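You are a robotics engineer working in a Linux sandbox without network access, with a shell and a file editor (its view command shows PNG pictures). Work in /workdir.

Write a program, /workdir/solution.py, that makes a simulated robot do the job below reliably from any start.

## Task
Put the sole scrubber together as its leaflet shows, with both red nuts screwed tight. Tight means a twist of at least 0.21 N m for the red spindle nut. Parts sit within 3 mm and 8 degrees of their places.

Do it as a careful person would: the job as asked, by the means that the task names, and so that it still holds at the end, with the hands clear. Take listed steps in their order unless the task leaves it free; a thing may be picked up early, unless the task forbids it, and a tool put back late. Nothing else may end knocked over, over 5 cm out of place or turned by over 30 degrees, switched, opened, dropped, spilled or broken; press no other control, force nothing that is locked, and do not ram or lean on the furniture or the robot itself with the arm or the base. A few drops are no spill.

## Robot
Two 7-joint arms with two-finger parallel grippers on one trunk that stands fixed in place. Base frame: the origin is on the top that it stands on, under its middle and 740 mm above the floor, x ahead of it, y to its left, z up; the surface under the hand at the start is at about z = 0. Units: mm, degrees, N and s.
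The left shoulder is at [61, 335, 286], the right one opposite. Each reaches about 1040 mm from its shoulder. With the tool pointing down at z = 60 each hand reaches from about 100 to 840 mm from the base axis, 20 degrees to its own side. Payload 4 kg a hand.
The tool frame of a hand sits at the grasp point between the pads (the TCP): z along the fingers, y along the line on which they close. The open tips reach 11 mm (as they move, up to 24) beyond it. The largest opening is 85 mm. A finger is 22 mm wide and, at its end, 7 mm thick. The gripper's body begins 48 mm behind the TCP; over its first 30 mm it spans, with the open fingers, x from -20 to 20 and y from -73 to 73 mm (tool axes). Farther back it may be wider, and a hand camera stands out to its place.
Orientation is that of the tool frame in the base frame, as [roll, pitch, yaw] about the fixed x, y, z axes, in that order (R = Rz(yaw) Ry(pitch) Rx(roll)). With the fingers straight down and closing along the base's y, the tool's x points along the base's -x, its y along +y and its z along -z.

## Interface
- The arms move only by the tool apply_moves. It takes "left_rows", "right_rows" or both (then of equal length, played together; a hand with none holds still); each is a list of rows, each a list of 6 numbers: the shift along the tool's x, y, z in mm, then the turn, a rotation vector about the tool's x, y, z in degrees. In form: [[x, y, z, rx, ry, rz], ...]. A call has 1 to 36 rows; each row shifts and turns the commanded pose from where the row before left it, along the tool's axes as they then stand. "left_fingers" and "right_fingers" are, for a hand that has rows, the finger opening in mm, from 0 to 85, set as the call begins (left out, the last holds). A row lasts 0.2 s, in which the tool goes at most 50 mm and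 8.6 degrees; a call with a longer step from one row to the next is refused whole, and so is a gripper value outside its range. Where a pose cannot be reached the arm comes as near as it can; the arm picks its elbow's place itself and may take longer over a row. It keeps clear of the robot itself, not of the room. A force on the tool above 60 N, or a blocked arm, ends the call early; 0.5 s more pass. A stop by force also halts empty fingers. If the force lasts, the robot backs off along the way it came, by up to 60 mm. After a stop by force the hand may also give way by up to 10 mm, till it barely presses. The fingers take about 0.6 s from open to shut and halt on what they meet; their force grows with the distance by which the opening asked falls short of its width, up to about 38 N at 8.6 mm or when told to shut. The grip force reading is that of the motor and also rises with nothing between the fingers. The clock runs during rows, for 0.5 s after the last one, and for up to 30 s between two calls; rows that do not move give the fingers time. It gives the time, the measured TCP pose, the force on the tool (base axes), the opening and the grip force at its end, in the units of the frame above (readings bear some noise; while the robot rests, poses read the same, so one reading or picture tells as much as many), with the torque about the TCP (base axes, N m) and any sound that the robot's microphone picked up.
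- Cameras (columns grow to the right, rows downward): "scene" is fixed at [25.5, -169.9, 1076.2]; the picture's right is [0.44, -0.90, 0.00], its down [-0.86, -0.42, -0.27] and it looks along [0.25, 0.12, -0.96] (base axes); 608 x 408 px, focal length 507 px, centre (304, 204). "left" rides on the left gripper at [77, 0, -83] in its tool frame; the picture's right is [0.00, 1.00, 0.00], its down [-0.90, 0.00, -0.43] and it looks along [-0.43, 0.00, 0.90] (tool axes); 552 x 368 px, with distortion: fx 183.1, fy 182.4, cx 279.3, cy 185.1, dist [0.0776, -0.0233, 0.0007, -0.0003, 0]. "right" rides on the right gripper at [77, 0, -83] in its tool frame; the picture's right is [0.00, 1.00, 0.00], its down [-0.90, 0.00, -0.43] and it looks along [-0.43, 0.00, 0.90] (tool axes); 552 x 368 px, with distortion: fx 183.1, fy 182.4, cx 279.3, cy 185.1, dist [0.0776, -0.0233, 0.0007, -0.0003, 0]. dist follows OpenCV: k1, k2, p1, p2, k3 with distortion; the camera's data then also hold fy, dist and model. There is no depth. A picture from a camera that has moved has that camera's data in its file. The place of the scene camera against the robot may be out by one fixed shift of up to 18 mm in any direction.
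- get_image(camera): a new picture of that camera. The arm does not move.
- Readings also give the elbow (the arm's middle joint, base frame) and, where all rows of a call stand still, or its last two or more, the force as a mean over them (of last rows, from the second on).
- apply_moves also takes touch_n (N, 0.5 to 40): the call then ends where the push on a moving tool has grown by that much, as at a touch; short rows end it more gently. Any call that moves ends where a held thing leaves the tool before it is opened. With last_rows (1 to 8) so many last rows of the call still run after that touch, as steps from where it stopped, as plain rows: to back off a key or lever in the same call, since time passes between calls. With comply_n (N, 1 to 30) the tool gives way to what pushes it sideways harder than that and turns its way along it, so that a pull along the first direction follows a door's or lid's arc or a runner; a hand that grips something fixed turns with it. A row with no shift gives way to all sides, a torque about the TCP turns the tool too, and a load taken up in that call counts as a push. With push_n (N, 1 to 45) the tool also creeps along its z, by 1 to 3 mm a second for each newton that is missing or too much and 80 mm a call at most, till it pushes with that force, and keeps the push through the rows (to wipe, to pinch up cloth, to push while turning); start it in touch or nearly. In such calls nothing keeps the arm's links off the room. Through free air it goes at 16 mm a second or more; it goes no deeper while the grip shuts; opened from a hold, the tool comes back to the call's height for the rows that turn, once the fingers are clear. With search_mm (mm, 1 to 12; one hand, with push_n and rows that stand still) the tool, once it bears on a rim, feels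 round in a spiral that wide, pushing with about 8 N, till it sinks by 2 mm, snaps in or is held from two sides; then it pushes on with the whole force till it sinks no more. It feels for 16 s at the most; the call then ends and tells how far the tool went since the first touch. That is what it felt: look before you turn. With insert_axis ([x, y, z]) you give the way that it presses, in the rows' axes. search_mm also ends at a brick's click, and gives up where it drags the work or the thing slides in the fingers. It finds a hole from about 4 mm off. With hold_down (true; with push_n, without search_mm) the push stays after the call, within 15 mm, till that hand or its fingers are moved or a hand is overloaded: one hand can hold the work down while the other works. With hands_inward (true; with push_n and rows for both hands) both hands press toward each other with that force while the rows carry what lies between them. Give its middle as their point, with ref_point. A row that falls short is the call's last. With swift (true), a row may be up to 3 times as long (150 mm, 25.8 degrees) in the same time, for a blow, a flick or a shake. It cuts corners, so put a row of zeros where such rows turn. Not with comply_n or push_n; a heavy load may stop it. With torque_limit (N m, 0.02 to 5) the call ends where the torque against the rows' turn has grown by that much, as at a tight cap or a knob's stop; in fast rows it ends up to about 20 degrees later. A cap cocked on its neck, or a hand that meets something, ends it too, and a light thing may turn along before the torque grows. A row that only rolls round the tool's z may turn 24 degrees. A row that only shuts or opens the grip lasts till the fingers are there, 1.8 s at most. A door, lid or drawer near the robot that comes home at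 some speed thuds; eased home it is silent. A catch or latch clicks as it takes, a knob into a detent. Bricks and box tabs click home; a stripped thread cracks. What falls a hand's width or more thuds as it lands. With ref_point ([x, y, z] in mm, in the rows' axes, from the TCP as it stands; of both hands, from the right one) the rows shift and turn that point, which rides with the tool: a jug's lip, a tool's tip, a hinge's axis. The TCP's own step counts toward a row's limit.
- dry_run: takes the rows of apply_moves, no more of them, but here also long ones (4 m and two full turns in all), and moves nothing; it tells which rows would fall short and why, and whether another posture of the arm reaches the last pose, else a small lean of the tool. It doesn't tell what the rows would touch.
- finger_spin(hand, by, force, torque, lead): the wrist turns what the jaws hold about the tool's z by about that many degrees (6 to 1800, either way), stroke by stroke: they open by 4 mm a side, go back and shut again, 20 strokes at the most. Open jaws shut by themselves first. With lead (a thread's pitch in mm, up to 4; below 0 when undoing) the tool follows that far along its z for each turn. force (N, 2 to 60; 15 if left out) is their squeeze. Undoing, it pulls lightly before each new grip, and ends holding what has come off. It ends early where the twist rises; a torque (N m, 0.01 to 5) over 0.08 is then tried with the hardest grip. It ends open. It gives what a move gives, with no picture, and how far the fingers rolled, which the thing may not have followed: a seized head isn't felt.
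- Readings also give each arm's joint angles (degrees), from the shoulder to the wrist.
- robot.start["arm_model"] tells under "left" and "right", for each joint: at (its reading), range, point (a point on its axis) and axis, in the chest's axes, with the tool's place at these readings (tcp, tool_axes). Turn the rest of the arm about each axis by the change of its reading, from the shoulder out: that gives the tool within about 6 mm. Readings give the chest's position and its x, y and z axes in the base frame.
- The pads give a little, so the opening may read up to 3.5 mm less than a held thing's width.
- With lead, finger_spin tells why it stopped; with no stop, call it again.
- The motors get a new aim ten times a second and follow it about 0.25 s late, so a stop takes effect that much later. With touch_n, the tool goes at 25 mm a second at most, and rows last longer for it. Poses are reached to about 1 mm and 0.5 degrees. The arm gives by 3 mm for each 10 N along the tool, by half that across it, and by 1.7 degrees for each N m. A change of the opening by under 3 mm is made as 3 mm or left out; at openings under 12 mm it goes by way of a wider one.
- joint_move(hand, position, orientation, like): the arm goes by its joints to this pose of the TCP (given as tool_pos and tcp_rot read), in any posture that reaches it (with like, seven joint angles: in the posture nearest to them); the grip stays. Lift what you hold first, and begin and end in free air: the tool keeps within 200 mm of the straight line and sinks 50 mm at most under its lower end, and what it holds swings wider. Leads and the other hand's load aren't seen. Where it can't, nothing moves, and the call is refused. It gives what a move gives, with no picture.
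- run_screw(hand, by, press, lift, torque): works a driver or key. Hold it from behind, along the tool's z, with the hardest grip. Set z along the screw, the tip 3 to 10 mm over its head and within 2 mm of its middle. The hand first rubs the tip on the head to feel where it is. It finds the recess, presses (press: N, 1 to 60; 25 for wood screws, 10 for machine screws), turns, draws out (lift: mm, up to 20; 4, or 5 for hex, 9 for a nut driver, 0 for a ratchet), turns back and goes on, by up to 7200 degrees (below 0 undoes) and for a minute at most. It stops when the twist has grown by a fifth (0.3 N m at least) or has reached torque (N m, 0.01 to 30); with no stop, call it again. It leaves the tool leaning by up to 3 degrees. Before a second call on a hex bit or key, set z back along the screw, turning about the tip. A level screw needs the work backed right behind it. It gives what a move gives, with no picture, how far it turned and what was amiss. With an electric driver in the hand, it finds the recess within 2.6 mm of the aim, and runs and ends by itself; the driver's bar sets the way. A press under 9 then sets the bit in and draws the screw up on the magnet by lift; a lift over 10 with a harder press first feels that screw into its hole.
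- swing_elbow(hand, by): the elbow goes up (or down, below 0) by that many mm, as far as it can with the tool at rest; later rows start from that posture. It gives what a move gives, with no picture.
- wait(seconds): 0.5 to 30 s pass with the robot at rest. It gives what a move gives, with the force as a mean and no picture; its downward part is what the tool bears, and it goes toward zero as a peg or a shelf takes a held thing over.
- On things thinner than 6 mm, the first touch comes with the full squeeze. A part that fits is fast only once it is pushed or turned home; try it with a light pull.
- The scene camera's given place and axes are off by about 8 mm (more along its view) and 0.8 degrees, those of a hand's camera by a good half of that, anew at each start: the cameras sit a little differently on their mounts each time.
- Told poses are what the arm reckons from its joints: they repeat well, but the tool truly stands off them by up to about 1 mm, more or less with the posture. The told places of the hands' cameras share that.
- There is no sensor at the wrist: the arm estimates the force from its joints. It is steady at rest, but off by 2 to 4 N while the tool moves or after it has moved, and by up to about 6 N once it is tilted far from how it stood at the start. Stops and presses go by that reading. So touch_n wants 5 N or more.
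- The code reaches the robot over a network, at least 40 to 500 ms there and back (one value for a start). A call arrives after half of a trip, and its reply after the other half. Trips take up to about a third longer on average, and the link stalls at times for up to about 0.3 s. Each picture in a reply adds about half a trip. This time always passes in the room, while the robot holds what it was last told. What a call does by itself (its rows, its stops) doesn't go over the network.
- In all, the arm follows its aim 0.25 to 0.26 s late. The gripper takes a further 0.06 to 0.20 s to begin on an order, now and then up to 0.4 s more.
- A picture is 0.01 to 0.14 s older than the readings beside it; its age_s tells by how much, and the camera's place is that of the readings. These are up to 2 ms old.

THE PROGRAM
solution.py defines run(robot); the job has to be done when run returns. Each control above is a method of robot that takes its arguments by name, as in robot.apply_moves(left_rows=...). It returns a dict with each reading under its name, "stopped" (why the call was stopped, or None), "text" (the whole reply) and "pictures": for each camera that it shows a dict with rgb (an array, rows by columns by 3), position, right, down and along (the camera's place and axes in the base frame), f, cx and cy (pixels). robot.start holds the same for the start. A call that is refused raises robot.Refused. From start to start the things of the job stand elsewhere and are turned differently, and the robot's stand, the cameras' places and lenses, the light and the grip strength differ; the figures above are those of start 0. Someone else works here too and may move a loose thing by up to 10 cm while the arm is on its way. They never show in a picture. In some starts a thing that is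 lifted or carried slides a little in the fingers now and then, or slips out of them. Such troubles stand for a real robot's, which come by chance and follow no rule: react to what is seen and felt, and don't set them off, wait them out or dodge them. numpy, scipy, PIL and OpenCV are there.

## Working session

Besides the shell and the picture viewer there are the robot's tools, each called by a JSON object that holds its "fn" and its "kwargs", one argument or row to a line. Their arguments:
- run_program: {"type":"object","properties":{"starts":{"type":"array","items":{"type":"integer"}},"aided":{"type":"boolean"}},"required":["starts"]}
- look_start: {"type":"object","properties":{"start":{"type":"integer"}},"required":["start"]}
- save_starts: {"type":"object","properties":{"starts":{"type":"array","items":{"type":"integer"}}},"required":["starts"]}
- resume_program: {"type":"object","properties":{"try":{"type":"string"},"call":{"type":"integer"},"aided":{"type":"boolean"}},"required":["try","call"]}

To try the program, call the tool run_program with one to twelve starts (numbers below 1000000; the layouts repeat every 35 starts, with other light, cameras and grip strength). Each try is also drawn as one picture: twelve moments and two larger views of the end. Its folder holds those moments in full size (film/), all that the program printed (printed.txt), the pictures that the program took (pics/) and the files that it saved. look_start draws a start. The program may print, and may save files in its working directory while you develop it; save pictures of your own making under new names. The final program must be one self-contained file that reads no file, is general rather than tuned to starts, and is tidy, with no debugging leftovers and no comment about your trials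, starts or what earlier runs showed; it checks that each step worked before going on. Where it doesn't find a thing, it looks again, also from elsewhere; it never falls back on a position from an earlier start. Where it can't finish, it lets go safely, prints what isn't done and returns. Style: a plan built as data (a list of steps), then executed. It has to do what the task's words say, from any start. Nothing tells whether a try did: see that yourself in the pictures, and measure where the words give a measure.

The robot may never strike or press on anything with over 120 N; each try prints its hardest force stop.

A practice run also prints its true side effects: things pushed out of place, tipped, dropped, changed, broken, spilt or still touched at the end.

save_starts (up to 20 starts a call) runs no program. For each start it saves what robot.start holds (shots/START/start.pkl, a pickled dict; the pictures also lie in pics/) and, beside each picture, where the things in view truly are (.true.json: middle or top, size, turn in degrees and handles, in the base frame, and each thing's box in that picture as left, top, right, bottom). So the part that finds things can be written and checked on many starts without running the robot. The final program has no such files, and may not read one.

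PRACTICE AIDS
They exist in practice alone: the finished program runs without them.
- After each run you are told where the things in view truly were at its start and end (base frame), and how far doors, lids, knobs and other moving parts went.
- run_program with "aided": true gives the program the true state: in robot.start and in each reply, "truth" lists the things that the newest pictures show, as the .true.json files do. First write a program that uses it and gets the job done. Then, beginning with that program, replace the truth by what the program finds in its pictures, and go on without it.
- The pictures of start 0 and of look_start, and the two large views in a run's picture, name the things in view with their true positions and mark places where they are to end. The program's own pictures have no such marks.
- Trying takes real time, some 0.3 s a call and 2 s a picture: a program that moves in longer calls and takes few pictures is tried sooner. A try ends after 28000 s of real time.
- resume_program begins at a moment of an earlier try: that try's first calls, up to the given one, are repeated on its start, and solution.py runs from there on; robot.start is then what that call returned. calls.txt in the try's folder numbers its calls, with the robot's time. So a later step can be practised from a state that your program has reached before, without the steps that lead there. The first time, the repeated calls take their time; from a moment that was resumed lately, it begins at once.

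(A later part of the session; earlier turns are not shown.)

```bash
cd /workdir; cat src/f_hand.py src/g_plan.py
```

```text
# ---------------------------------------------------------------- driving a hand

STROKE = 150.0  # by which a nut is turned with one grip


class Setback(Exception):
    """Something did not go as planned; the step can be tried anew."""


class Slip(Setback):
    """A part has left the fingers."""


@dataclass
class Load:
    part: "Part"
    hold: Pose  # the tool's pose in the part's frame
    width: float


class Hand:
    """One arm with its gripper and camera, as the program drives it."""

    def __init__(self, robot, name):
        self.robot, self.name = robot, name
        self.arm = Arm(robot.start, name)
        self.read(robot.start)
        self.aim = self.tool  # the commanded pose, from which rows go on
        self.trail = []  # the poses by which the hand gets back from its work into free air
        self.load = None
        self.parked = False
        self.eye = Eye(robot.start["pictures"][name], self.tool)

    def read(self, reply):
        rotation = Rotation.from_euler("xyz", reply[f"{self.name}_tcp_rot"], degrees=True)
        self.tool = Pose(np.array(reply[f"{self.name}_tool_pos"], float), rotation.as_matrix())
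        self.joints = np.array(reply[f"{self.name}_joint angles"], float)
        self.width = reply[f"{self.name}_width"]
        self.squeeze, self.torque = reply[f"{self.name}_grasp_force"], reply[f"{self.name}_ft_torque"][2]
        self.stopped = reply["stopped"] or ""

    @property
    def foot(self):
        """The height of its load's foot."""
        return (self.tool * self.load.hold.inverse()).p[2]

    def holds(self, width):
        return max(width - 4, 2) < self.width < width + 6.5

    def check_load(self, since):
        """Make sure that the fingers still have what they had at that place."""
        if self.load and not self.holds(self.load.width):
            part, self.load = self.load.part, None
            part.lose(since)
            raise Slip(f"the {part.name} has slipped out of the fingers")

    def look(self):
        return View(self.eye, self.robot.get_image(camera=self.name)["pictures"][self.name]["rgb"], self.tool)

    def swing(self, joints, back=True):
        """Go to a posture by the joints; where something stops the arm, it goes back by a leg."""
        for leg in self.arm.legs(self.joints, joints):
            start, goal = self.joints, self.arm.links(leg)[2]
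            angles = Rotation.from_matrix(goal.R).as_euler("xyz", degrees=True)
            try:
                self.read(self.robot.joint_move(hand=self.name, position=goal.p.tolist(), orientation=angles.tolist(),
                                                like=leg.tolist()))
            except self.robot.Refused as refusal:
                raise Setback(f"a move was refused: {refusal}") from refusal
            stopped, arrived = self.stopped, not self.stopped and np.linalg.norm(self.tool.p - goal.p) < 4
            self.aim, self.parked = goal if arrived else self.tool, False
            self.check_load(self.arm.links(start)[2].p)
            if not arrived:
                if back:
                    self.swing(start, back=False)
                raise Setback(f"the arm did not arrive: {stopped}")

    def can_follow(self, tools):
        rows = [start.step_to(goal).tolist() for start, goal in zip([self.aim] + tools, tools)]
        return "fall short" not in self.robot.dry_run(**{f"{self.name}_rows": rows})["text"]

    def slide(self, goal, step=30.0, roll=6.0, opening=None, **options):
        """Go straight to a pose; true if the tool got there with no stop."""
        start = self.aim
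        way, twist = goal.p - start.p, start.step_to(goal)[3:]
        count = int(np.clip(np.ceil(max(np.linalg.norm(way) / step, np.linalg.norm(twist) / roll)), 1, 36))
        axes = [start.nudged([0, 0, 0, *twist * k / count]).R for k in range(count)]
        options[f"{self.name}_rows"] = [[*(R.T @ way / count).tolist(), *(twist / count).tolist()] for R in axes]
        if opening is not None:
            options[f"{self.name}_fingers"] = float(opening)
        self.read(self.robot.apply_moves(**options))
        arrived = not self.stopped and np.linalg.norm(self.tool.p - goal.p) < 5
        if arrived:
            self.aim = goal
        elif "row's line" in self.stopped:
            share = np.clip((self.tool.p - start.p) @ way / max(way @ way, 1e-9), 0, 1)
            self.aim = start.nudged([*start.R.T @ way * share, *twist * share])
        else:
            self.aim = self.tool
        self.check_load(start.p)
        return arrived

    def move(self, goal, **options):
        if not self.slide(goal, **options):
            raise Setback(f"the tool did not arrive: {self.stopped or 'it fell short'}")

    def rise(self):
        """Go back up the trail."""
        while self.trail:
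            goal = self.trail.pop()
            if goal.p[2] > self.aim.p[2] + 1:
                self.move(goal, touch_n=20)

    def grip(self, opening):
        self.slide(self.aim, opening=opening)

    def let_go(self):
        self.load = None
        self.grip(min(self.width + RELEASE, 85))

    def stroke(self, tool, opening):
        """Turn the nut at this pose by one stroke; returns the twist (N m) that it bore at the end of it."""
        wide = KINDS["nut"].width + SPARE
        self.move(tool.nudged([0, 0, 0, 0, 0, -STROKE / 2]), roll=20)
        self.grip(opening)
        if not self.holds(KINDS["nut"].width):
            self.grip(wide)
            raise Setback("the fingers did not close well on the nut")
        self.move(tool.nudged([0, 0, THREAD_PITCH * STROKE / 360, 0, 0, STROKE / 2]), roll=15)
        loaded = self.torque
        self.grip(wide)
        return loaded - self.torque


# ---------------------------------------------------------------- choosing grasps and ways

PARK = np.array([0.0, -10, 0, 40, 0, 50, 90])
LEANS = range(-40, 61, 10)
APPROACH = (150, 110, 70, 35, 0)  # heights over a grasp or a place; the first is where the arm swings in
HOVER_Z = 180.0  # of a part's foot over the housing
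LOWEST_ON_SPINDLE = 75.0  # any lower and the spindle's pin would meet the palm
SPARE, RELEASE = 16.0, 11.0  # how much wider than a part the fingers come down on it, and leave it


def tip_reach(opening):
    """How far the fingertips stand beyond the TCP."""
    return np.interp(opening, [10, 30, 40, 50, 55, 65, 75, 85], [24.5, 23.7, 22.6, 21.1, 20.1, 17.8, 14.8, 11.0])


@cache
def hand_balls(opening):
    """Balls that cover the hand: rows of x, y, z in the tool's axes and radius."""
    tip, half = tip_reach(opening), opening / 2
    knuckle = [np.interp(opening, [0, 50, 85], values) for values in ([55, 61, 62], [-64, -76, -87])]
    finger = np.array([(x, half + 3.5, tip - 3.5, 3.5) for x in (-7.5, 0, 7.5)]
                      + [(x, half + out, tip - back, out) for x in (-5, 5) for out, back in ((6, 19), (8, 36))]
                      + [(x, y, z, 11) for x in (-6, 6) for y, z in np.linspace((half + 15, tip - 50), knuckle, 4)]
                      + [(0, 0.6 * half + 8, -52, 20), (0, 30, -88, 24), (56, 11, -146, 18), (56, 32, -146, 18)])
    body = ([(0, 0, -68, 21), (-41, 0, -95, 19), (-41, 0, -110, 19), (82, 0, -99, 21), (55, 0, -116, 11)]
            + [(0, 0, -z, 42 if z < 220 else 47) for z in range(120, 320, 30)])
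    return np.r_[finger, finger * [1, -1, 1, 1], body]


def load_balls(load):
    """Balls that cover the hand together with the edges of its load."""
    hull = load.hold.inverse()(load.part.kind.hull)
    points = hull[::2] if load.part.kind.round else np.array([(a + b) / 2 for a, b in product(hull, hull)])
    return np.r_[hand_balls(load.width), np.c_[points, np.ones(len(points))]]


def clearance(arm, postures, balls, solids):
    """For each posture, the least gap between the solids or the bench and the arm with these balls on its tool."""
    points = []
    for joints in postures:
        elbow, wrist, tool = arm.links(joints)
        points.append(np.r_[tool(balls[:, :3]), np.linspace(wrist, elbow, 7), np.linspace(elbow, arm.shoulder, 9)[:5]])
    points, radii = np.array(points), np.r_[balls[:, 3], np.full(12, 50.0)]
    over_bench = np.where(radii > 10, points[..., 2], np.inf)  # the fingers may come near it
    return (np.min([over_bench] + [solid.distance(points) for solid in solids], 0) - radii).min(1)


def room(arm, tools, balls, solids):
    """The clearance along a row of tool poses; far below zero if the arm can't follow them smoothly."""
    postures = arm.follow(tools)
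    return clearance(arm, postures, balls, solids).min() if postures else -999.0


def awkwardness(arm, tool):
    """Grows where the wrist is nearly straight, turned over or near the end of its spin."""
    joints = arm.posture(tool)
    if joints is None:
        return 999.0
    roll, tip, spin = np.abs(joints[4:])
    return max(30 - tip, 0) / 5 + max(roll - 60, 0) / 25 + (spin / 150) ** 4


def lowering(kind, seat, hold):
    """Tool poses on the way from over the housing down to where a part is let go."""
    lowest = max(seat.p[2], LOWEST_ON_SPINDLE * kind.round)
    return [seat.shifted(UP * (z - seat.p[2])) * hold for z in np.linspace(HOVER_Z, lowest, 4)]


def descent(tool):
    return [tool.shifted(UP * above) for above in APPROACH]


def best_of(options, cost, merit, cap):
    """The option whose capped merit less its cost is highest, and that score."""
    best, top = None, -100.0
    for price, option in sorted(((cost(option), option) for option in options), key=lambda pair: pair[0]):
        if cap - price <= top:
            break
        score = min(merit(option), cap) - price
        if score > top:
            best, top = option, score
    return best, top


def way_out(arm, tool, balls, solids, straight):
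    """A trail from free air down to a tool pose: its last stretch is upright, the rest slants off what is near."""
    def trail(shift):
        return [tool.shifted(by) for by in (shift, shift * [1, 1, 0] + UP * (straight + 25), UP * straight)]

    def merit(shift):
        top, knee, low = trail(shift)
        postures = arm.follow([Pose(p, tool.R) for p in [*np.linspace(tool.p, low.p, 2), *np.linspace(low.p, knee.p, 4)[1:],
                                                         *np.linspace(knee.p, top.p, 5)[1:]]])
        if not postures:
            return -999.0
        gaps = clearance(arm, postures, balls, solids)
        return min(gaps[4:].min(), 18) + 0.3 * min(gaps[-1], 40) + 3 * min(gaps.min() - min(gaps[0], 6), 0)

    shifts = [shift for top in (APPROACH[0], 210) for shift in [UP * top, *circle(25, top, 8)[0], *circle(50, top, 8)[0]]]
    best = best_of(shifts, lambda shift: 0.05 * np.hypot(*shift[:2]) + 0.02 * shift[2], merit, 30)[0]
    return trail(shifts[0] if best is None else best)


@dataclass(eq=False)
class Part:
    name: str
    pose: Pose = None  # None while it isn't known where the part is
    mounted: bool = False
    tries: list = field(default_factory=list)  # the grasps that were tried on it
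    lost_at: np.ndarray = None  # where it went missing, till it has been looked for

    def lose(self, place):
        self.pose, self.lost_at = None, place

    @property
    def kind(self):
        return KINDS[self.name]

    @property
    def stance(self):
        """The one of its own axes that points up the most."""
        up = self.pose.R[2]
        return np.sign(up) * (np.abs(up) == np.abs(up).max())

    @property
    def ready(self):
        """Whether it stands upright on the bench."""
        return self.pose.upright and self.pose.p[2] < 2

    @property
    def width(self):
        """Across its height where it lies on its side, else across its y."""
        return self.kind.height if self.stance[1] else self.kind.width

    @property
    def pinch_line(self):
        """The direction in which the pads have to close on it; None where any will do."""
        return None if self.kind.round and self.stance[2] else self.pose.R[:, 2 if self.stance[1] else 1]

    def grasp_yaws(self):
        line = self.pinch_line
        return range(0, 360, 10) if line is None else np.degrees(np.arctan2(line[1], line[0])) + [-90, 90]

    def rests(self):
        """Its orientations on the bench after it is set down, at most a quarter turn about the pads nearer to upright."""
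        if self.stance[1] or self.stance[2] < 0:
            return [turn("y", 90), turn("y", -90)]
        return [np.eye(3)]


@dataclass
class Grasp:
    hand: Hand
    part: Part
    yaw: float
    lean: float

    def tool(self):
        """The tool's pose with the pads on the part."""
        part, kind, pose = self.part, self.part.kind, self.part.pose
        across, line = turn("z", self.yaw)[:, 1], part.pinch_line
        closing = across if line is None else line * np.sign(line @ across)
        ahead = unit(np.cross(closing, UP))
        axes = np.c_[ahead, closing, np.cross(ahead, closing)] @ pointing_down(0, self.lean)
        tip = tip_reach(part.width)
        pinch = axes @ [-4 * np.clip(self.lean / 20, -1, 1), 0, tip - 6]
        drop = -tip * axes[2, 2] + 11 * abs(axes[2, 0]) + (part.width / 2 + 5) * abs(axes[2, 1])
        middle = pose([0, 0, kind.height / 2 if part.stance[1] else max(kind.height / 2, kind.floor + 2)])
        floor = pose(kind.hull)[:, 2].min() + (kind.floor if part.ready else 1.5)
        tips = floor if part.ready else max(floor, middle[2] - 13)
        return Pose(np.array([middle[0] - pinch[0], middle[1] - pinch[1], tips + drop]), axes)

    def load(self):
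        return Load(self.part, self.part.pose.inverse() * self.tool(), self.part.width)

    def cost(self):
        """Prefer an upright hand, a short reach, the arm that is at work already, and no repeat of a failure."""
        repeats = sum(3 + 7 * (other.hand is self.hand) * np.exp(-abs(wrap(other.yaw - self.yaw)) / 40
                                                                 - abs(other.lean - self.lean) / 20)
                      for other in self.part.tries)
        offset, tool = self.part.pose.p - self.hand.arm.shoulder, self.tool()
        return (0.15 * abs(self.lean) + 0.15 * max(-self.lean, 0) + 0.006 * np.hypot(*offset[:2])
                + repeats + 1.0 * self.hand.parked + awkwardness(self.hand.arm, tool))


class Bench:
    """What is known of the bench: the housing as each arm reckons it, the parts, and all else as solids."""

    def __init__(self, hands):
        self.hands, self.housing, self.others = hands, {}, []
        self.parts = [Part(name) for action, name, _ in PLAN if action == "mount"]

    def loose(self, name=None):
        return [part for part in self.parts if part.pose and not part.mounted and name in (None, part.name)]

    def solids(self, hand, without=None, axis=None):
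        """All that this hand has to keep off, but for one part or what stands on one upright axis."""
        housing = self.housing[hand.name]
        things = [part_solid(part.kind, part.pose) for part in self.parts if part.pose and part is not without]
        things += [Solid.column(housing([0, side * SPINDLE_Y, 0]), 7, PIN_Z) for side in (-1, 1)]
        things = [solid for solid in things if axis is None or np.hypot(*(solid.middle - axis)[:2]) > 6]
        bases = [Solid.column(other.arm.shoulder, *((50, 345) if other is hand else (62, 760))) for other in self.hands]
        trunk = [Solid.column(np.zeros(2), 62, 135), Solid.column(np.zeros(2), 36, 1100)]
        return things + bases + trunk + [Solid.box(housing, HOUSING_HALF, FRAME_Z)] + self.others

    def stack(self, side):
        """The parts on one spindle, from the bottom up."""
        axis = self.housing[HANDS[0]]([0, side * SPINDLE_Y, 0])
        return sorted((part for part in self.parts if part.mounted and np.hypot(*(part.pose.p - axis)[:2]) < 6),
                      key=lambda part: part.pose.p[2])

    def seat(self, hand, name, side):
        """Where the next part of this name goes."""
        housing = self.housing[hand.name]
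        if not KINDS[name].round:
            return housing * Pose.flat(0, side * SLOT_Y, DECK_Z)
        top = COLLAR_Z + sum(part.kind.height for part in self.stack(side))
        return housing * Pose.flat(0, side * SPINDLE_Y, THREAD_Z if name == "nut" else top)

    def seating(self, hand, load, side):
        """The best of the turns in which a load fits its seat, and its score."""
        kind, seat = load.part.kind, self.seat(hand, load.part.name, side)
        balls, solids = hand_balls(kind.width + RELEASE), self.solids(hand, load.part, seat.p)
        return best_of([seat * Pose.flat(0, 0, 0, yaw) for yaw in np.arange(0, 360, kind.period or 30)],
                       lambda pose: awkwardness(hand.arm, pose * load.hold),
                       lambda pose: room(hand.arm, lowering(kind, pose, load.hold), balls, solids), 6)

    def laying(self, hand, load):
        """The best pose in which to set a load down on a free patch of the bench, and its score."""
        part, balls, solids = load.part, hand_balls(min(load.width + RELEASE, 85)), self.solids(hand, load.part)
        spots = level_grid(np.arange(160, 560, 40), np.arange(-440, 441, 40), 0.0).reshape(-1, 3)
        spare = np.min([solid.distance(spots) for solid in solids], 0) - np.hypot(*part.kind.half)
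        worth = np.minimum(spare, 60) - 0.03 * np.linalg.norm(spots - part.pose.p, axis=1)
        options = []
        for index, rest, yaw in product(np.argsort(-worth)[:8], part.rests(), range(0, 360, 30)):
            hull = part.kind.hull @ (turn("z", yaw) @ rest).T
            pose = Pose(spots[index] - [*hull.mean(0)[:2], hull[:, 2].min()], turn("z", yaw) @ rest)
            if spare[index] > 10 and (pose * load.hold).R[2, 2] < -0.3:
                options.append((pose, 0.05 * (worth.max() - worth[index])))
        best, score = best_of(options, lambda option: option[1] + awkwardness(hand.arm, option[0] * load.hold),
                              lambda option: room(hand.arm, descent(option[0] * load.hold), balls, solids) - 8, 6)
        return best and best[0], score

    def choose_grasp(self, parts, side):
        """The one of these parts, the arm and the grasp with the most room at both ends."""
        options = [Grasp(hand, part, yaw, lean) for part, hand, lean in product(parts, self.hands, LEANS)
                   for yaw in part.grasp_yaws()]
        solids = {(hand, part): self.solids(hand, part) for part, hand in product(parts, self.hands)}

        def merit(grasp):
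            hand, part = grasp.hand, grasp.part
            gap = room(hand.arm, descent(grasp.tool()), hand_balls(part.width + SPARE), solids[hand, part])
            if gap < -15:
                return -999.0
            then = self.seating(hand, grasp.load(), side) if part.ready else self.laying(hand, grasp.load())
            return min(gap, 14) + 2 * min(gap - 4, 0) + min(then[1] - 5, 0)

        return best_of(options, Grasp.cost, merit, 14)[0]

    def route(self, hand, goal):
        """Postures by which the arm swings to a goal posture with room to spare."""
        if not self.others:  # the survey keeps high above the bench
            return [goal]
        arm, start = hand.arm, hand.joints
        balls = load_balls(hand.load) if hand.load else hand_balls(round(hand.width))
        solids = self.solids(hand, hand.load and hand.load.part)

        def beside(joints):
            shifts = [UP * 70, UP * 160, *circle(110, 90, 8)[0]]
            return [via for via in (arm.posture(arm.links(joints)[2].shifted(by)) for by in shifts) if via is not None]

        def merit(way):
            legs = [np.linspace(a, b, 2 + int(np.abs(b - a).max() / 4)) for a, b in zip([start] + way, way)]
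            return clearance(arm, np.concatenate(legs), balls, solids).min()

        ends = min(*clearance(arm, [start, goal], balls, solids), 30)
        ways = [[goal]] + [[via, goal] for joints in (start, goal, (start + goal) / 2) for via in beside(joints)]
        ways += [[first, second, goal] for first, second in product(beside(start), beside(goal))]
        way = best_of(ways, lambda option: 3 * len(option), merit, ends - 2)[0]
        if not way or merit(way) < min(ends - 4, 14):
            raise Setback("there is no free way for the arm")
        return way
```

```bash
cd /workdir; cat src/h_job.py; cat dev/x_nut.py dev/hooks.py dev/rec.py
```

```text
# ---------------------------------------------------------------- the job

SURVEY = [  # x, y (outward), z, yaw (outward), lean: views that cover an arm's half of the bench
    (420, 200, 300, 10, 0), (520, 300, 320, 20, -10), (480, 290, 280, 90, -15), (310, 290, 270, 95, -20),
    (330, 300, 270, 165, -20), (340, 150, 270, 180, 0), (210, 90, 270, 180, -10), (250, 100, 270, 265, -15)]
ROUND_THE_HOUSING = [  # ahead, aside, z, yaw: views for the calibration
    (35, 0, 235, 270), (30, -60, 205, 180), (30, 60, 205, 180), (35, 0, 235, 90), (30, 60, 205, 5), (30, -60, 205, 5)]
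SEARCH_PLACES = np.array(list(product((230.0, 500.0), (0.0, -300.0, 300.0), [0.0])))  # they cover the bench
PECKS = {  # for round parts and others: shifts along a part's x and y, and turns, tried where it doesn't go in
    True: [(0, 0, 0), (1, 0, 0), (-1, 0, 0), (0, 1, 0), (0, -1, 0), (0, 0, 6), (0, 0, -6), (1.2, 1.2, 0),
           (-1.2, 1.2, 0), (-1.2, -1.2, 0), (1.2, -1.2, 0), (0, 0, 12), (0, 0, -12)],
    False: [(0, 0, 0), (1, 0, 0), (-1, 0, 0), (0, 1, 0), (0, -1, 0), (2, 0, 0), (-2, 0, 0), (1, 1, 0), (-1, 1, 0),
            (-1, -1, 0), (1, -1, 0), (0, 0, 1.2), (0, 0, -1.2), (3, 0, 0), (-3, 0, 0)]}
ATTEMPTS = 12


def area(middle, reach):
    """The x and y of the cells of a map round a place."""
    return [np.arange(centre - half, centre + half, CELL) for centre, half in zip(middle, np.broadcast_to(reach, 2))]


class Job:
    def __init__(self, robot):
        self.hands = [Hand(robot, name) for name in HANDS]
        self.bench = Bench(self.hands)

    # ---- moving about

    def park(self, hand):
        if not hand.parked:
            hand.rise()
            for joints in self.bench.route(hand, PARK):
                hand.swing(joints)
            hand.parked = True

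    def travel(self, hand, tools):
        """Swing the hand through free air to the first of these poses, ready to go on down through the others."""
        postures = hand.arm.follow(tools)
        if not postures:
            raise Setback("a pose is out of reach")
        hand.rise()
        for other in self.hands:
            if other is not hand:
                self.park(other)
        for joints in self.bench.route(hand, postures[0]):
            hand.swing(joints)
        if tools[1:] and not hand.can_follow(tools[1:]):
            raise Setback("the arm can't go down there")
        hand.trail = tools[:-1]

    def tour(self, hand, tools):
        """Pictures from those of the poses that the hand gets to."""
        views = []
        for tool in tools:
            with suppress(Setback):
                self.travel(hand, [tool])
                views.append(hand.look())
        return views

    def nearest_hand(self, place):
        return min(self.hands, key=lambda hand: np.linalg.norm(hand.arm.shoulder - place) + 150 * hand.parked)

    # ---- looking

    def overview(self, hand, lift=0):
        side = SIDE[hand.name]
        return self.tour(hand, [Pose(np.array([x, side * y, z + lift]), pointing_down(side * yaw, lean))
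                                for x, y, z, yaw, lean in SURVEY])

    def circle_housing(self, hand, housing):
        side = SIDE[hand.name]
        return self.tour(hand, [Pose((housing * Pose.flat(0, 0, 0, side * yaw))([ahead, side * aside, z]),
                                     pointing_down(housing.yaw + side * yaw)) for ahead, aside, z, yaw in ROUND_THE_HOUSING])

    def look_round(self, place):
        """Pictures of a place from several sides."""
        hand = self.nearest_hand(place)
        solids, tools = self.bench.solids(hand), []
        for quarter in range(0, 360, 90):
            options = [Pose(turn("z", quarter + yaw) @ [-back, 0, z] + place * [1, 1, 0], pointing_down(quarter + yaw, lean))
                       for z, lean, back, yaw in product((200, 260), (0, -20, 20), (-30, 40, 120), (0, -30, 30))]
            tools += [tool for tool in options if room(hand.arm, [tool], hand_balls(85), solids) > 25][:1]
        hand.rise()
        hand.grip(85)
        return self.tour(hand, tools)

    def survey(self):
        """Calibrate both cameras, and find the housing, the parts and all that is in the way."""
        bench, views, housing = self.bench, [], None
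        for hand in self.hands:
            wide = self.overview(hand)
            hand.eye.balance(wide)
            housing = housing or spot_housing(wide) or spot_housing(self.overview(hand, lift=60))
            if not housing:
                raise Setback("the housing was not found")
            close = self.circle_housing(hand, housing)
            housing, misfit = calibrate(close, housing) if len(close) > 3 else (None, np.inf)
            if misfit > 0.7:
                raise Setback("the views of the housing do not agree")
            bench.housing[hand.name] = housing
            views += wide + close
        self.update(views, *area((380, 0), (400, 620)))
        bench.others = map_bench(views, bench.solids(self.hands[0]))

    def update(self, views, xs, ys):
        """Bring the places of the loose parts in an area up to date; true if any lies elsewhere than thought."""
        bench, news, changed = self.bench, [], False
        fixed = bench.others + [Solid.box(bench.housing[HANDS[0]], HOUSING_HALF, FRAME_Z)]
        unseen = [part for part in bench.parts if not part.mounted]
        for name, rough in spot_parts(views, xs, ys):
            pose = min(solid.distance(rough.p) for solid in fixed) > -8 and sight(views, name, rough)
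            same = [part for part in bench.loose(name) if pose and np.linalg.norm(part.pose.p - pose.p) < 15]
            unseen = [part for part in unseen if part not in same]
            if pose and not same:
                news.append((name, pose))

        def may_be_at(part, pose):
            if not part.pose:
                return len(views) > 1
            return (np.linalg.norm(part.pose.p - pose.p) < 140 and showing(views, part.pose(part.kind.middle))
                    and not sight(views, part.name, part.pose))

        for name, pose in news:
            part = next((part for part in unseen if part.name == name and may_be_at(part, pose)), None)
            if part:
                part.pose, part.tries, changed = pose, [], True
                unseen.remove(part)
        return changed

    def search(self, part):
        """Look for a part, however it lies: round the place where it went missing, then farther off."""
        last, part.lost_at = part.lost_at, None
        places = SEARCH_PLACES if last is None else [last, *sorted(SEARCH_PLACES, key=lambda p: np.linalg.norm(p - last))]
        for place in places:
            views, solids = self.look_round(place), self.bench.solids(self.hands[0])
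            part.pose = spot_lost(views, part.name, *area(place, 240), solids) if views else None
            if part.pose and not part.ready:
                near = self.look_round(part.pose.p)
                part.pose = near and spot_lost(near, part.name, *area(part.pose.p, 80), solids) or part.pose
            if part.pose:
                self.update(views, *area(place, 240))
                return

    # ---- handling

    def confirm(self, grasp):
        """Measure the part from where the hand is, and make sure that nothing round it has been moved."""
        part, view = grasp.part, grasp.hand.look()
        pose = sight([view], part.name, part.pose)
        if not pose:
            part.lose(part.pose.p)
            raise Setback(f"the {part.name} was not seen where it lay")
        planned, part.pose = grasp.tool(), pose
        if np.abs(planned.step_to(grasp.tool())).max() > 8:
            part.tries = []
            raise Setback(f"the {part.name} has been moved")
        if self.update([view], *area(pose.p, 160)):
            raise Setback("a part has been moved")

    @staticmethod
    def take(grasp):
        """Shut the fingers on the part, and see how it sits between them."""
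        hand, part, load = grasp.hand, grasp.part, grasp.load()
        hand.grip(0)
        if not hand.holds(load.width):
            hand.grip(load.width + SPARE)
            part.lose(part.pose.p)
            raise Setback(f"the fingers did not close well on the {part.name}")
        pose, closing = hand.tool * load.hold.inverse(), hand.tool.R[:, 1]
        if part.ready and part.kind.round:
            seen, support = measure([hand.look()], part.name, part.pose)
            if support > SEEN and abs(closing @ (seen.p - pose.p)) < 1.5:
                part.pose = seen
        if part.ready:  # the pads have brought it to their middle, and squared it unless it is round
            centred = part.pose.p + closing * (closing @ (pose.p - part.pose.p))
            pose = Pose.flat(*centred[:2], 0, (part.pose if part.kind.round else pose).yaw)
        part.pose, hand.load = pose, Load(part, pose.inverse() * hand.tool, load.width)

    def pick(self, grasp):
        """Take a part and lift it into free air."""
        hand, part = grasp.hand, grasp.part
        opening, solids = part.width + SPARE, self.bench.solids(hand, part)
        part.tries.append(grasp)
        self.travel(hand, way_out(hand.arm, grasp.tool(), hand_balls(opening), solids, 50) + [grasp.tool()])
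        self.confirm(grasp)
        for tool in hand.trail[1:]:
            hand.move(tool, opening=opening, touch_n=12)
        self.confirm(grasp)
        hand.move(grasp.tool(), step=5, touch_n=8)
        self.take(grasp)
        hand.trail = way_out(hand.arm, hand.aim, load_balls(hand.load), solids, 10)
        hand.rise()

    def set_down(self, hand):
        """Lay what the hand holds on a free patch of the bench."""
        part, pose = hand.load.part, self.bench.laying(hand, hand.load)[0]
        if not pose:
            raise Setback(f"there is no room to lay the {part.name} down")
        tool = pose * hand.load.hold
        self.travel(hand, descent(tool))
        hand.move(tool.shifted(UP * 20), touch_n=10)
        hand.slide(tool.shifted(UP * -4), step=2, touch_n=6)
        hand.let_go()
        part.pose, part.tries = pose, []
        hand.rise()

    @staticmethod
    def insert(hand, seat):
        """Lower the load into its seat, feeling round where it lands on an edge, and let it go."""
        def tool(z, peck):
            return seat * Pose.flat(peck[0], peck[1], z - seat.p[2], peck[2]) * hand.load.hold

        kind = hand.load.part.kind
        ledge = FRAME_Z if not kind.round else SHOULDER_Z if kind.period else PIN_Z  # where it may catch
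        lowest = max(seat.p[2], LOWEST_ON_SPINDLE * kind.round)
        hand.move(tool((PIN_Z if kind.round else FRAME_Z) + 12, (0, 0, 0)), touch_n=12)
        for peck in PECKS[kind.round]:
            if any(peck):
                hand.move(tool(hand.foot + 3, peck), touch_n=15)
            hand.slide(tool(lowest - 3 * (lowest == seat.p[2]), peck), step=1.0 + kind.round, touch_n=5 + kind.round)
            if hand.foot < min(lowest + 9, ledge - 2):
                return hand.let_go()
        raise Setback("the part does not go into its seat")

    def fetch(self, name, side):
        """Pick up a part of this name; one that has fallen over is first stood upright. Returns the hand."""
        for _ in range(4):
            for part in self.bench.parts:
                if not part.pose and (part.lost_at is not None or part.name == name and not self.bench.loose(name)):
                    self.search(part)
            grasp = self.bench.choose_grasp(self.bench.loose(name), side)
            if not grasp:
                raise Setback(f"no {name} was found within reach")
            ready = grasp.part.ready
            self.pick(grasp)
            if ready:
                return grasp.hand
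            self.set_down(grasp.hand)
        raise Setback(f"the {name} does not stand upright")

    def mount(self, name, side):
        hand = self.fetch(name, side)
        part, seat = hand.load.part, self.bench.seating(hand, hand.load, side)[0]
        if not seat:
            raise Setback(f"the {name} can't be set in as it is held")
        self.travel(hand, lowering(part.kind, seat, hand.load.hold))
        del hand.trail[1:]
        with suppress(Slip):  # it may have dropped into its seat
            self.insert(hand, seat)
        part.lose(seat.p)
        hand.rise()
        if not on_seat([hand.look()], name, seat):
            views = self.look_round(seat.p)
            if not views or not on_seat(views, name, seat):
                raise Setback(f"the {name} is not in its seat")
        part.pose, part.mounted = seat, True

    def tighten(self, name, side):
        """Spin the nut down until it bears on the stack and the twist has twice risen to the torque."""
        *stack, nut = self.bench.stack(side)
        hand, stops = self.nearest_hand(nut.pose.p), 0
        axis, reach = self.bench.seat(hand, name, side).p, nut.kind.floor + tip_reach(nut.width)
        x, y, _ = axis - hand.arm.shoulder
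        tool = Pose(np.append(axis[:2], nut.pose.p[2] + reach), pointing_down(np.degrees(np.arctan2(y, x)) + 180))
        self.travel(hand, [tool.shifted(UP * 50), tool])
        hand.grip(nut.width + SPARE)
        hand.move(tool, step=5, touch_n=8)
        for _ in range(8):
            stops = stops + 1 if hand.spin(NUT_TORQUE) else 0
            if stops == 2:
                break
        nut.pose = nut.pose.shifted(UP * (hand.tool.p[2] - tool.p[2]))
        hand.trail = [hand.aim.shifted(UP * 55)]
        hand.rise()
        if stops < 2 or nut.pose.p[2] > stack[-1].pose.p[2] + stack[-1].kind.height + 4.5:
            raise Setback("the nut does not come tight on its stack")

    def recover(self):
        """Get into free air, and lay down what is still held."""
        for hand in self.hands:
            hand.rise()
            if hand.load:
                self.set_down(hand)

    def attempt(self, action, *details):
        """Carry out one step, anew after each setback; returns what kept it from being done, if anything."""
        trouble = None
        for _ in range(ATTEMPTS):
            try:
                self.recover()
                return getattr(self, action)(*details)
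            except Setback as setback:
                trouble = setback
        return trouble


def run(robot):
    job = Job(robot)
    steps = [("survey",)] + PLAN
    for index, step in enumerate(steps):
        trouble = job.attempt(*step)
        if trouble:
            print(f"Stopped, as {trouble}. Not done: {steps[index:]}")
            break
    else:
        print("The sole scrubber is put together and both nuts are tight.")
    for hand in job.hands:
        job.attempt("park", hand)
def _tighten(self,name,side):
    *stack, nut = self.bench.stack(side)
    hand = self.nearest_hand(nut.pose.p)
    axis, reach = self.bench.seat(hand, name, side).p, nut.kind.floor + tip_reach(nut.width)
    x, y, _ = axis - hand.arm.shoulder
    tool = Pose(np.append(axis[:2], nut.pose.p[2] + reach), pointing_down(np.degrees(np.arctan2(y, x)) + 180))
    self.travel(hand, [tool.shifted(UP * 50), tool])
    hand.grip(nut.width + SPARE)
    hand.move(tool, step=5, touch_n=8)
    for o in (28,27,26,25,24,22,20,0):
        hand.grip(o); dbg('open',o,hand.width,hand.squeeze); hand.grip(45)
    for k in range(27):
        hand.stroke(tool,26 if k<19 else 24 if k<23 else 0)
        if k<14: tool=tool.shifted(UP*-THREAD_PITCH*STROKE/360)
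    hand.trail = [hand.aim.shifted(UP * 55)]
    hand.rise()
Job.tighten=_tighten


# ---- dev hooks
import pickle as _pk, os as _os, sys as _sys, json as _js, io as _io
def _kindof(n):
    for k,v in {'black brush':'black ring','blue brush':'blue ring','white brush':'white ring','flange':'flange','nut':'nut','guard':'guard','sole brush':'brush'}.items():
        if k in n: return v
def _near(name,p):
    c=[t for t in REC.truth if _kindof(t['name'])==name]
    if not c: return None
    t=min(c,key=lambda t:np.linalg.norm(np.array(t['centre'])-p)); return t['centre'],t['yaw'],t['tilt']
def _wrapm(cls,name,pre=None,post=None):
    f=getattr(cls,name); static=isinstance(cls.__dict__[name],staticmethod)
    def g(*a,**k):
        if pre: pre(*a,**k)
        try: r=f(*a,**k)
        except Setback as e:
            if not getattr(e,'told',0): e.told=1; dbg(f'!! #{REC.n} t={REC.clock} SETBACK in {name}:',e)
            raise
        if post: post(r,*a,**k)
        return r
    setattr(cls,name,staticmethod(g) if static else g)
def _wrapf(name,post):
    f=globals()[name]
    def g(*a,**k):
        r=f(*a,**k); post(r,*a,**k); return r
    globals()[name]=g
class _Pk(_pk.Pickler):
    def persistent_id(s,o):
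        if o is REC: return 'REC'
        if isinstance(o,type) and globals().get(o.__name__) is o and o.__module__==Job.__module__: return 'cls:'+o.__name__
class _Up(_pk.Unpickler):
    def persistent_load(s,i): return REC if i=='REC' else globals()[i[4:]]
def _save(job):
    _os.makedirs('jobs',exist_ok=True)
    with open(f'jobs/{REC.n}.pkl','wb') as f: _Pk(f).dump((job,REC.step))
_wrapm(Job,'attempt',lambda j,*a:setattr(REC,'step',REC.step+1))
_wrapm(Job,'mount',lambda j,n,s:dbg(f'== #{REC.n} t={REC.clock} mount',n,s))
_wrapm(Job,'tighten',lambda j,n,s:dbg(f'== #{REC.n} t={REC.clock} tighten',n,s))
_wrapm(Job,'recover',_save); _wrapm(Job,'travel')
_wrapm(Job,'search',lambda j,p:(setattr(REC,'last',p.lost_at),dbg(f'#{REC.n} search',p.name,p.lost_at)),lambda r,j,p:dbg(f'#{REC.n}  found',p.pose and (p.pose(p.kind.middle),p.pose.R[2],p.pose.R[:,0]),'truth',p.pose and _near(p.name,p.pose.p)))
_wrapm(Job,'look_round',lambda j,p:dbg(f'#{REC.n} look_round',p))
_wrapf('on_seat',lambda r,v,n,s:r or dbg(f'!! #{REC.n} NOT ON SEAT',n,len(v)))
_wrapm(Job,'set_down',lambda j,h:dbg(f'#{REC.n} set_down'))
_wrapm(Job,'survey',None,lambda r,j:dbg('survey',{h:(P.p,round(P.yaw,2)) for h,P in j.bench.housing.items()},'missing',[p.name for p in j.bench.parts if not p.pose],'solids',len(j.bench.others)))
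_wrapm(Job,'update',None,lambda r,j,v,*a:(r and len(v)<20) and dbg('update changed',[(p.name,p.pose and p.pose.p[:2].round()) for p in j.bench.parts if not p.mounted]))
_wrapm(Job,'pick',lambda j,g:dbg(f'pick {g.hand.name} {g.part.pose.p.round()} yaw {g.yaw%360:.0f} lean {g.lean} gap {room(g.hand.arm,descent(g.tool()),hand_balls(g.part.width+SPARE),j.bench.solids(g.hand,g.part)):.1f}'))
_wrapm(Job,'take',None,lambda r,g:dbg(f'  held #{REC.n}',g.part.pose.p[:2],round(g.part.pose.yaw,1),'w',g.hand.width,'in tool',g.hand.load.hold.inverse().p,'truth',_near(g.part.name,g.part.pose.p)))
_wrapf('way_out',lambda r,a,t,*x:np.hypot(*(r[0].p-t.p)[:2])>1 and dbg('  slant',r[0].p-t.p))
_wrapm(Job,'insert',lambda h,seat:(setattr(REC,'n0',REC.n),setattr(REC,'seat',seat)),
       lambda r,h,seat:dbg('  in: calls',REC.n-REC.n0,'foot %.1f'%REC.foot,'seat',seat.p,round(seat.yaw),'truth',_near(REC.name,seat.p)))
_wrapm(Hand,'let_go',lambda h:(setattr(REC,'foot',h.foot),setattr(REC,'name',h.load.part.name)))
_wrapm(Bench,'route',None,lambda r,b,h,g:len(r)>1 and dbg('  route',len(r)))
_wrapm(Hand,'stroke',None,lambda r,h,t,o:dbg('  stroke %.2f'%r,'open',o,h.tool.p,h.joints.round(),[(t['centre'][2],t['yaw']) for t in REC.truth if 'nut' in t['name'] and np.hypot(*(h.tool.p-t['centre'])[:2])<9]))


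# ---- dev recorder
import pickle as _pk, time as _tm, builtins as _bi, traceback as _tb
_LOG=open('log.txt','a',buffering=1)
def dbg(*a): _bi.print(*a,file=_LOG)
np.set_printoptions(precision=2,suppress=True,linewidth=220)
class _Rec:
    def __init__(s,robot):
        s._r=robot; s.Refused=robot.Refused; s.start=robot.start; s.f=open('rec.pkl','wb'); s.n=0; s.truth=[]; s.clock=0; s.step=-1; s._dump('start',{},robot.start)
    def _dump(s,name,kw,r):
        if isinstance(r,dict):
            r=dict(r); r['pictures']={c:dict(P,rgb=cv2.imencode('.png',P['rgb'])[1]) for c,P in r.get('pictures',{}).items()}
            for c in ('left','right','scene'): r.pop(c,None)
            if r.get('truth'): s.truth=r['truth']
            s.clock=r.get('clock',s.clock)
        _pk.dump((name,kw,r),s.f); s.f.flush()
    def __getattr__(s,name):
        def call(**kw):
            s.n+=1
            try: r=getattr(s._r,name)(**kw)
            except s.Refused as e:
                dbg(f'#{s.n} REFUSED',name,e); s._dump(name,kw,str(e)); raise
            s._dump(name,kw,r)
            extra=[l for l in r['text'].split('\n') if any(k in l for k in ('sound','leant','heard','thud','crack','microphone'))]
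            if (r.get('stopped') and 'as much as was asked' not in r['stopped']) or extra: dbg(f'#{s.n} t={s.clock} {name} STOP',r.get('stopped'),extra)
            return r
        return call
_run=run
def _resume():
    """resume.json: list of saved job files; the one whose tool poses match robot.start is used."""
    for f in _js.load(open('/workdir/dev/resume.json')):
        job,step=_Up(open('/workdir/runs/'+f,'rb')).load()
        if all(np.linalg.norm(h.tool.p-REC.start[h.name+'_tool_pos'])<1.0 for h in job.hands): return job,step
def run(robot):
    global REC, Job, PLAN
    REC=_Rec(robot)
    try:
        if robot.start['clock']<1: return _run(REC)
        job,step=_resume(); REC.step=step-1; dbg('resumed at step',step)
        for s in ([('survey',)]+PLAN)[step:step+_js.load(open('/workdir/dev/resume_steps.json'))]:
            t=job.attempt(*s)
            if t: dbg('STOPPED',t); break
    except Exception:
        dbg(_tb.format_exc()); raise
```

View /workdir/start0/pics/000_scene.png

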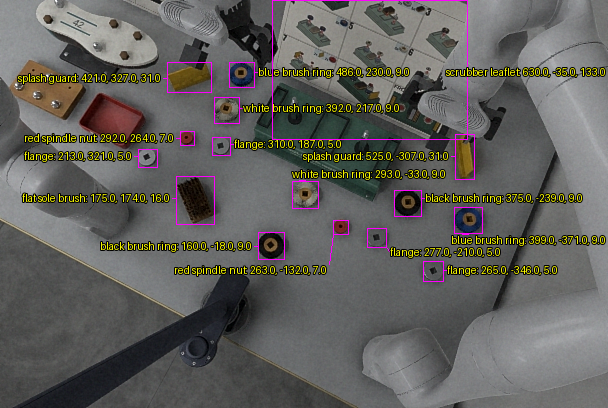

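```bash
cd /workdir; cat src/[a-h]_*.py dev/hooks.py dev/rec.py dev/x_nut.py > solution.py; python -c "import solution"; rm -f log.txt; echo '["021_start9/jobs/413.pkl","021_start48/jobs/498.pkl"]' > dev/resume.json; echo 1 > dev/resume_steps.json; ls runs | tail -5; ls runs/021_start9/jobs runs/021_start48/jobs
```

```text
021_start6
021_start8
021_start9
022_start3
023_start3
runs/021_start48/jobs:
0.pkl
121.pkl
140.pkl
159.pkl
178.pkl
201.pkl
220.pkl
240.pkl
264.pkl
283.pkl
295.pkl
349.pkl
411.pkl
423.pkl
498.pkl
511.pkl
524.pkl
537.pkl
550.pkl
563.pkl
576.pkl
589.pkl
602.pkl
61.pkl
80.pkl
99.pkl

runs/021_start9/jobs:
0.pkl
117.pkl
137.pkl
156.pkl
179.pkl
198.pkl
222.pkl
242.pkl
266.pkl
298.pkl
338.pkl
373.pkl
391.pkl
413.pkl
422.pkl
435.pkl
530.pkl
539.pkl
61.pkl
80.pkl
99.pkl
```

{"fn": "resume_program", "kwargs": {
  "try": "021_start9",
  "call": 413,
  "aided": true
}}

```text
start 9: the program ran to its end; ended at 1152 s after 129 calls; force stops 0; side effects: none; picture: runs/024_start9/film.png
truly, at the start (base frame, mm): black brush ring middle [394.0, 141.0, 9.0], turned 82.0 degrees; blue brush ring middle [484.0, 136.0, 9.0], turned -87.0 degrees; white brush ring middle [562.0, 233.0, 9.0], turned -51.0 degrees; flange middle [421.0, 235.0, 5.0], turned -116.0 degrees; flange middle [186.0, 232.0, 5.0], turned -59.0 degrees; splash guard middle [311.0, 245.0, 31.0], turned -165.0 degrees; black brush ring middle [265.0, -339.0, 9.0], turned 180.0 degrees; blue brush ring middle [583.0, -354.0, 9.0], turned -125.0 degrees; white brush ring middle [252.0, -145.0, 9.0], turned -109.0 degrees; flange middle [166.0, -144.0, 5.0], turned 93.0 degrees; flange middle [315.0, -415.0, 5.0], turned 160.0 degrees; splash guard middle [107.0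, -210.0, 31.0], turned -80.0 degrees; flat sole brush middle [261.0, 31.0, 16.0], turned 95.0 degrees; red spindle nut middle [250.0, 160.0, 7.0], turned -98.0 degrees; red spindle nut middle [450.0, -431.0, 7.0], turned -86.0 degrees; worn stud middle [360.0, 370.0, 133.0], turned -90.0 degrees
truly, at the end (base frame, mm): black brush ring middle [428.0, -150.0, 74.0], turned 90.0 degrees; blue brush ring middle [428.0, 10.0, 92.0], turned -90.0 degrees; white brush ring middle [428.0, 10.0, 110.0], turned 178.0 degrees; flange middle [428.0, 10.0, 61.0], turned 179.0 degrees; flange middle [428.0, -150.0, 123.0], turned -91.0 degrees; splash guard middle [428.0, -205.0, 81.0], turned 90.0 degrees; black brush ring middle [428.0, 10.0, 74.0], turned -180.0 degrees; blue brush ring middle [428.0, -150.0, 92.0], turned -90.0 degrees; white brush ring middle [428.0, -150.0, 110.0], turned -90.0 degrees; flange middle [428.0, -150.0, 60.0], turned 90.0 degrees; flange middle [428.0, 10.0, 124.0], turned -177.0 degrees; splash guard middle [429.0, 65.0, 81.0], turned -90.0 degrees; flat sole brush middle [428.0, -70.0, 66.0], turned 90.0 degrees; red spindle nut middle [250.0, 160.0, 7.0], turned -98.0 degrees; red spindle nut middle [428.0, -150.0, 135.0], turned 144.0 degrees; scrubber leaflet middle [628.0, -59.0, 133.0], turned -89.0 degrees
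```

```bash
cd /workdir; cat runs/024_start9/log.txt; cat runs/024_start9/printed.txt | tail; cat dev/calls.py
```

```text
resumed at step 15
open 28 29.6 17.0
open 27 29.6 16.2
open 26 29.6 16.6
open 25 29.6 25.1
open 24 29.6 25.9
open 22 29.6 42.7
open 20 29.6 35.3
open 0 29.6 43.2
  stroke 0.02 open 26 [ 428.4 -150.4  161.9] [ 62.  30.  52. 108. -28.  56. -46.] [(142.0, 153.0)]
  stroke 0.08 open 26 [ 428.2 -150.4  160.2] [ 61.  30.  50. 107. -28.  56. -47.] [(141.0, 1.0)]
  stroke -0.05 open 26 [ 428.7 -150.7  159.1] [ 61.  30.  50. 108. -28.  55. -47.] [(141.0, -151.0)]
  stroke -0.08 open 26 [ 428.4 -150.5  158.3] [ 61.  30.  50. 108. -28.  55. -47.] [(140.0, 58.0)]
  stroke 0.01 open 26 [ 428.  -150.6  157.2] [ 61.  30.  50. 108. -28.  55. -47.] [(140.0, -93.0)]
  stroke -0.06 open 26 [ 427.9 -150.3  155.8] [ 60.  30.  50. 108. -28.  55. -46.] [(139.0, 117.0)]
  stroke -0.04 open 26 [ 427.8 -150.4  155.4] [ 60.  29.  48. 108. -27.  54. -48.] [(139.0, -33.0)]
  stroke 0.00 open 26 [ 427.9 -150.3  154.4] [ 59.  30.  48. 108. -27.  55. -48.] [(138.0, 176.0)]
  stroke 0.01 open 26 [ 427.9 -150.2  153.5] [ 59.  30.  48. 108. -27.  54. -48.] [(138.0, 26.0)]
  stroke 0.00 open 26 [ 427.9 -150.3  152.4] [ 59.  30.  48. 108. -27.  54. -48.] [(137.0, -124.0)]
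  stroke -0.04 open 26 [ 428.1 -150.3  156.1] [ 59.  29.  48. 108. -27.  55. -48.] [(137.0, 86.0)]
  stroke -0.20 open 26 [ 428.5 -151.   155. ] [ 59.  29.  48. 108. -27.  54. -48.] [(136.0, -64.0)]
  stroke -0.11 open 26 [ 428.1 -151.1  154.3] [ 60.  30.  48. 108. -27.  54. -48.] [(136.0, 146.0)]
  stroke -0.05 open 26 [ 428.1 -151.   153.3] [ 60.  30.  48. 108. -27.  55. -48.] [(135.0, -4.0)]
  stroke 0.08 open 26 [ 428.1 -151.1  151.7] [ 59.  30.  48. 108. -27.  54. -47.] [(135.0, -76.0)]
  stroke 0.10 open 26 [ 427.9 -151.1  151.6] [ 59.  30.  48. 108. -27.  54. -47.] [(135.0, -77.0)]
  stroke 0.11 open 26 [ 427.8 -150.8  152. ] [ 60.  30.  49. 108. -28.  54. -47.] [(135.0, -131.0)]
  stroke 0.01 open 26 [ 428.6 -150.7  152.2] [ 59.  30.  48. 108. -27.  54. -48.] [(135.0, -172.0)]
  stroke 0.00 open 26 [ 428.3 -150.4  152. ] [ 60.  30.  49. 108. -28.  55. -47.] [(135.0, 144.0)]
  stroke 0.09 open 24 [ 428.2 -150.7  151.8] [ 59.  30.  48. 108. -28.  54. -47.] [(135.0, 144.0)]
  stroke 0.06 open 24 [ 428.1 -151.2  150.7] [ 59.  30.  48. 108. -28.  54. -47.] [(135.0, 144.0)]
  stroke 0.09 open 24 [ 428.3 -151.   151.2] [ 59.  30.  48. 108. -28.  54. -47.] [(135.0, 144.0)]
  stroke -0.01 open 24 [ 428.3 -150.6  151.2] [ 59.  30.  48. 108. -27.  54. -47.] [(135.0, 144.0)]
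  stroke 0.07 open 0 [ 427.7 -151.3  150.3] [ 59.  30.  48. 108. -27.  54. -47.] [(135.0, 144.0)]
  stroke 0.17 open 0 [ 427.5 -151.1  150.1] [ 59.  30.  48. 108. -28.  54. -47.] [(135.0, 144.0)]
  stroke 0.20 open 0 [ 428.3 -150.9  150. ] [ 59.  30.  48. 108. -28.  54. -47.] [(135.0, 144.0)]
  stroke 0.30 open 0 [ 428.1 -150.9  149.7] [ 59.  30.  48. 108. -27.  54. -47.] [(135.0, 144.0)]
import sys,pickle,numpy as np
np.set_printoptions(precision=1,suppress=True,linewidth=220)
d=sys.argv[1]; a=int(sys.argv[2]); b=int(sys.argv[3]); want=sys.argv[4:] 
last={}
def near(r,h):
    if h+'_tool_pos' in r: last[h]=np.array(r[h+'_tool_pos'])
    c=[t for t in r.get('truth',[]) if any(w in t['name'] for w in want)]
    c=sorted(c,key=lambda t:np.linalg.norm(t['centre']-last.get(h,np.zeros(3))))[:1]
    return [(t['centre'],t['yaw'],t['tilt']) for t in c]
f=open(f'/workdir/runs/{d}/rec.pkl','rb'); n=0
while True:
    try: name,kw,r=pickle.load(f)
    except EOFError: break
    if a<=n<=b:
        h=kw.get('hand') or kw.get('camera') or ('left' if 'left_rows' in kw else 'right')
        if isinstance(r,str): print(n,name,h,'REFUSED',np.array(kw.get('position',[])),np.array(kw.get('like',[])))
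        elif name=='dry_run': print(n,'dry_run',r['text'][:150])
        elif name=='get_image':
            print(n,'image',h,near(r,h))
        else:
            rows=kw.get(h+'_rows'); ex={k:v for k,v in kw.items() if not k.endswith('_rows') and k not in('hand','position','orientation','like')}
            print(n,f"t={r['clock']}",name[:5],h[0],len(rows) if rows else '',ex or '','p',np.array(r[h+'_tool_pos']),'r',np.array(r[h+'_tcp_rot']).round(),'w',r[h+'_width'],'g',r[h+'_grasp_force'],'F',np.array(r[h+'_force']),
                  ('q '+str(np.array(r[h+'_joint angles']).round())+(' goal '+str(np.array(kw['like']).round()) if r['stopped'] else '')) if name=='joint_move' else '',(r['stopped'] or '')[:70],near(r,h) or '')
    n+=1
```

{"fn": "resume_program", "kwargs": {
  "try": "021_start48",
  "call": 498,
  "aided": true
}}

```text
start 48: the program ran to its end; ended at 1590 s after 191 calls; force stops 0; side effects: none; picture: runs/025_start48/film.png
truly, at the start (base frame, mm): black brush ring middle [350.0, 289.0, 9.0], turned 81.0 degrees; blue brush ring middle [565.0, 309.0, 9.0], turned 158.0 degrees; white brush ring middle [400.0, 395.0, 9.0], turned 102.0 degrees; flange middle [293.0, 363.0, 5.0], turned -27.0 degrees; flange middle [273.0, 266.0, 5.0], turned 90.0 degrees; splash guard middle [449.0, 259.0, 31.0], turned 6.0 degrees; black brush ring middle [452.0, -183.0, 9.0], turned -108.0 degrees; blue brush ring middle [461.0, -336.0, 9.0], turned 68.0 degrees; white brush ring middle [278.0, -236.0, 9.0], turned -40.0 degrees; flange middle [372.0, -205.0, 5.0], turned -166.0 degrees; flange middle [218.0, -123.0, 5.0], turned 168.0 degrees; splash guard middle [235.0, -6.0, 31.0], turned 116.0 degrees; flat sole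 brush middle [258.0, 145.0, 16.0], turned 68.0 degrees; red spindle nut middle [159.0, 331.0, 7.0], turned 143.0 degrees; red spindle nut middle [195.0, -217.0, 7.0], turned -123.0 degrees; scrubber leaflet middle [626.0, -15.0, 133.0], turned -90.0 degrees
truly, at the end (base frame, mm): black brush ring middle [428.0, 110.0, 74.0], turned 89.0 degrees; blue brush ring middle [428.0, 110.0, 92.0], turned -180.0 degrees; white brush ring middle [428.0, 110.0, 110.0], turned 179.0 degrees; flange middle [428.0, 110.0, 124.0], turned -90.0 degrees; flange middle [428.0, -50.0, 123.0], turned 89.0 degrees; splash guard middle [428.0, -105.0, 81.0], turned 90.0 degrees; black brush ring middle [428.0, -50.0, 74.0], turned -90.0 degrees; blue brush ring middle [428.0, -50.0, 92.0], turned 90.0 degrees; white brush ring middle [428.0, -51.0, 110.0], turned 0.0 degrees; splash guard middle [428.0, 165.0, 81.0], turned 90.0 degrees; flat sole brush middle [428.0, 30.0, 66.0], turned 90.0 degrees; red spindle nut middle [159.0, 331.0, 7.0], turned 143.0 degrees; red spindle nut middle [428.0, -50.0, 135.0], turned -85.0 degrees; scrubber leaflet middle [626.0, -15.0, 133.0], turned -90.0 degrees
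```

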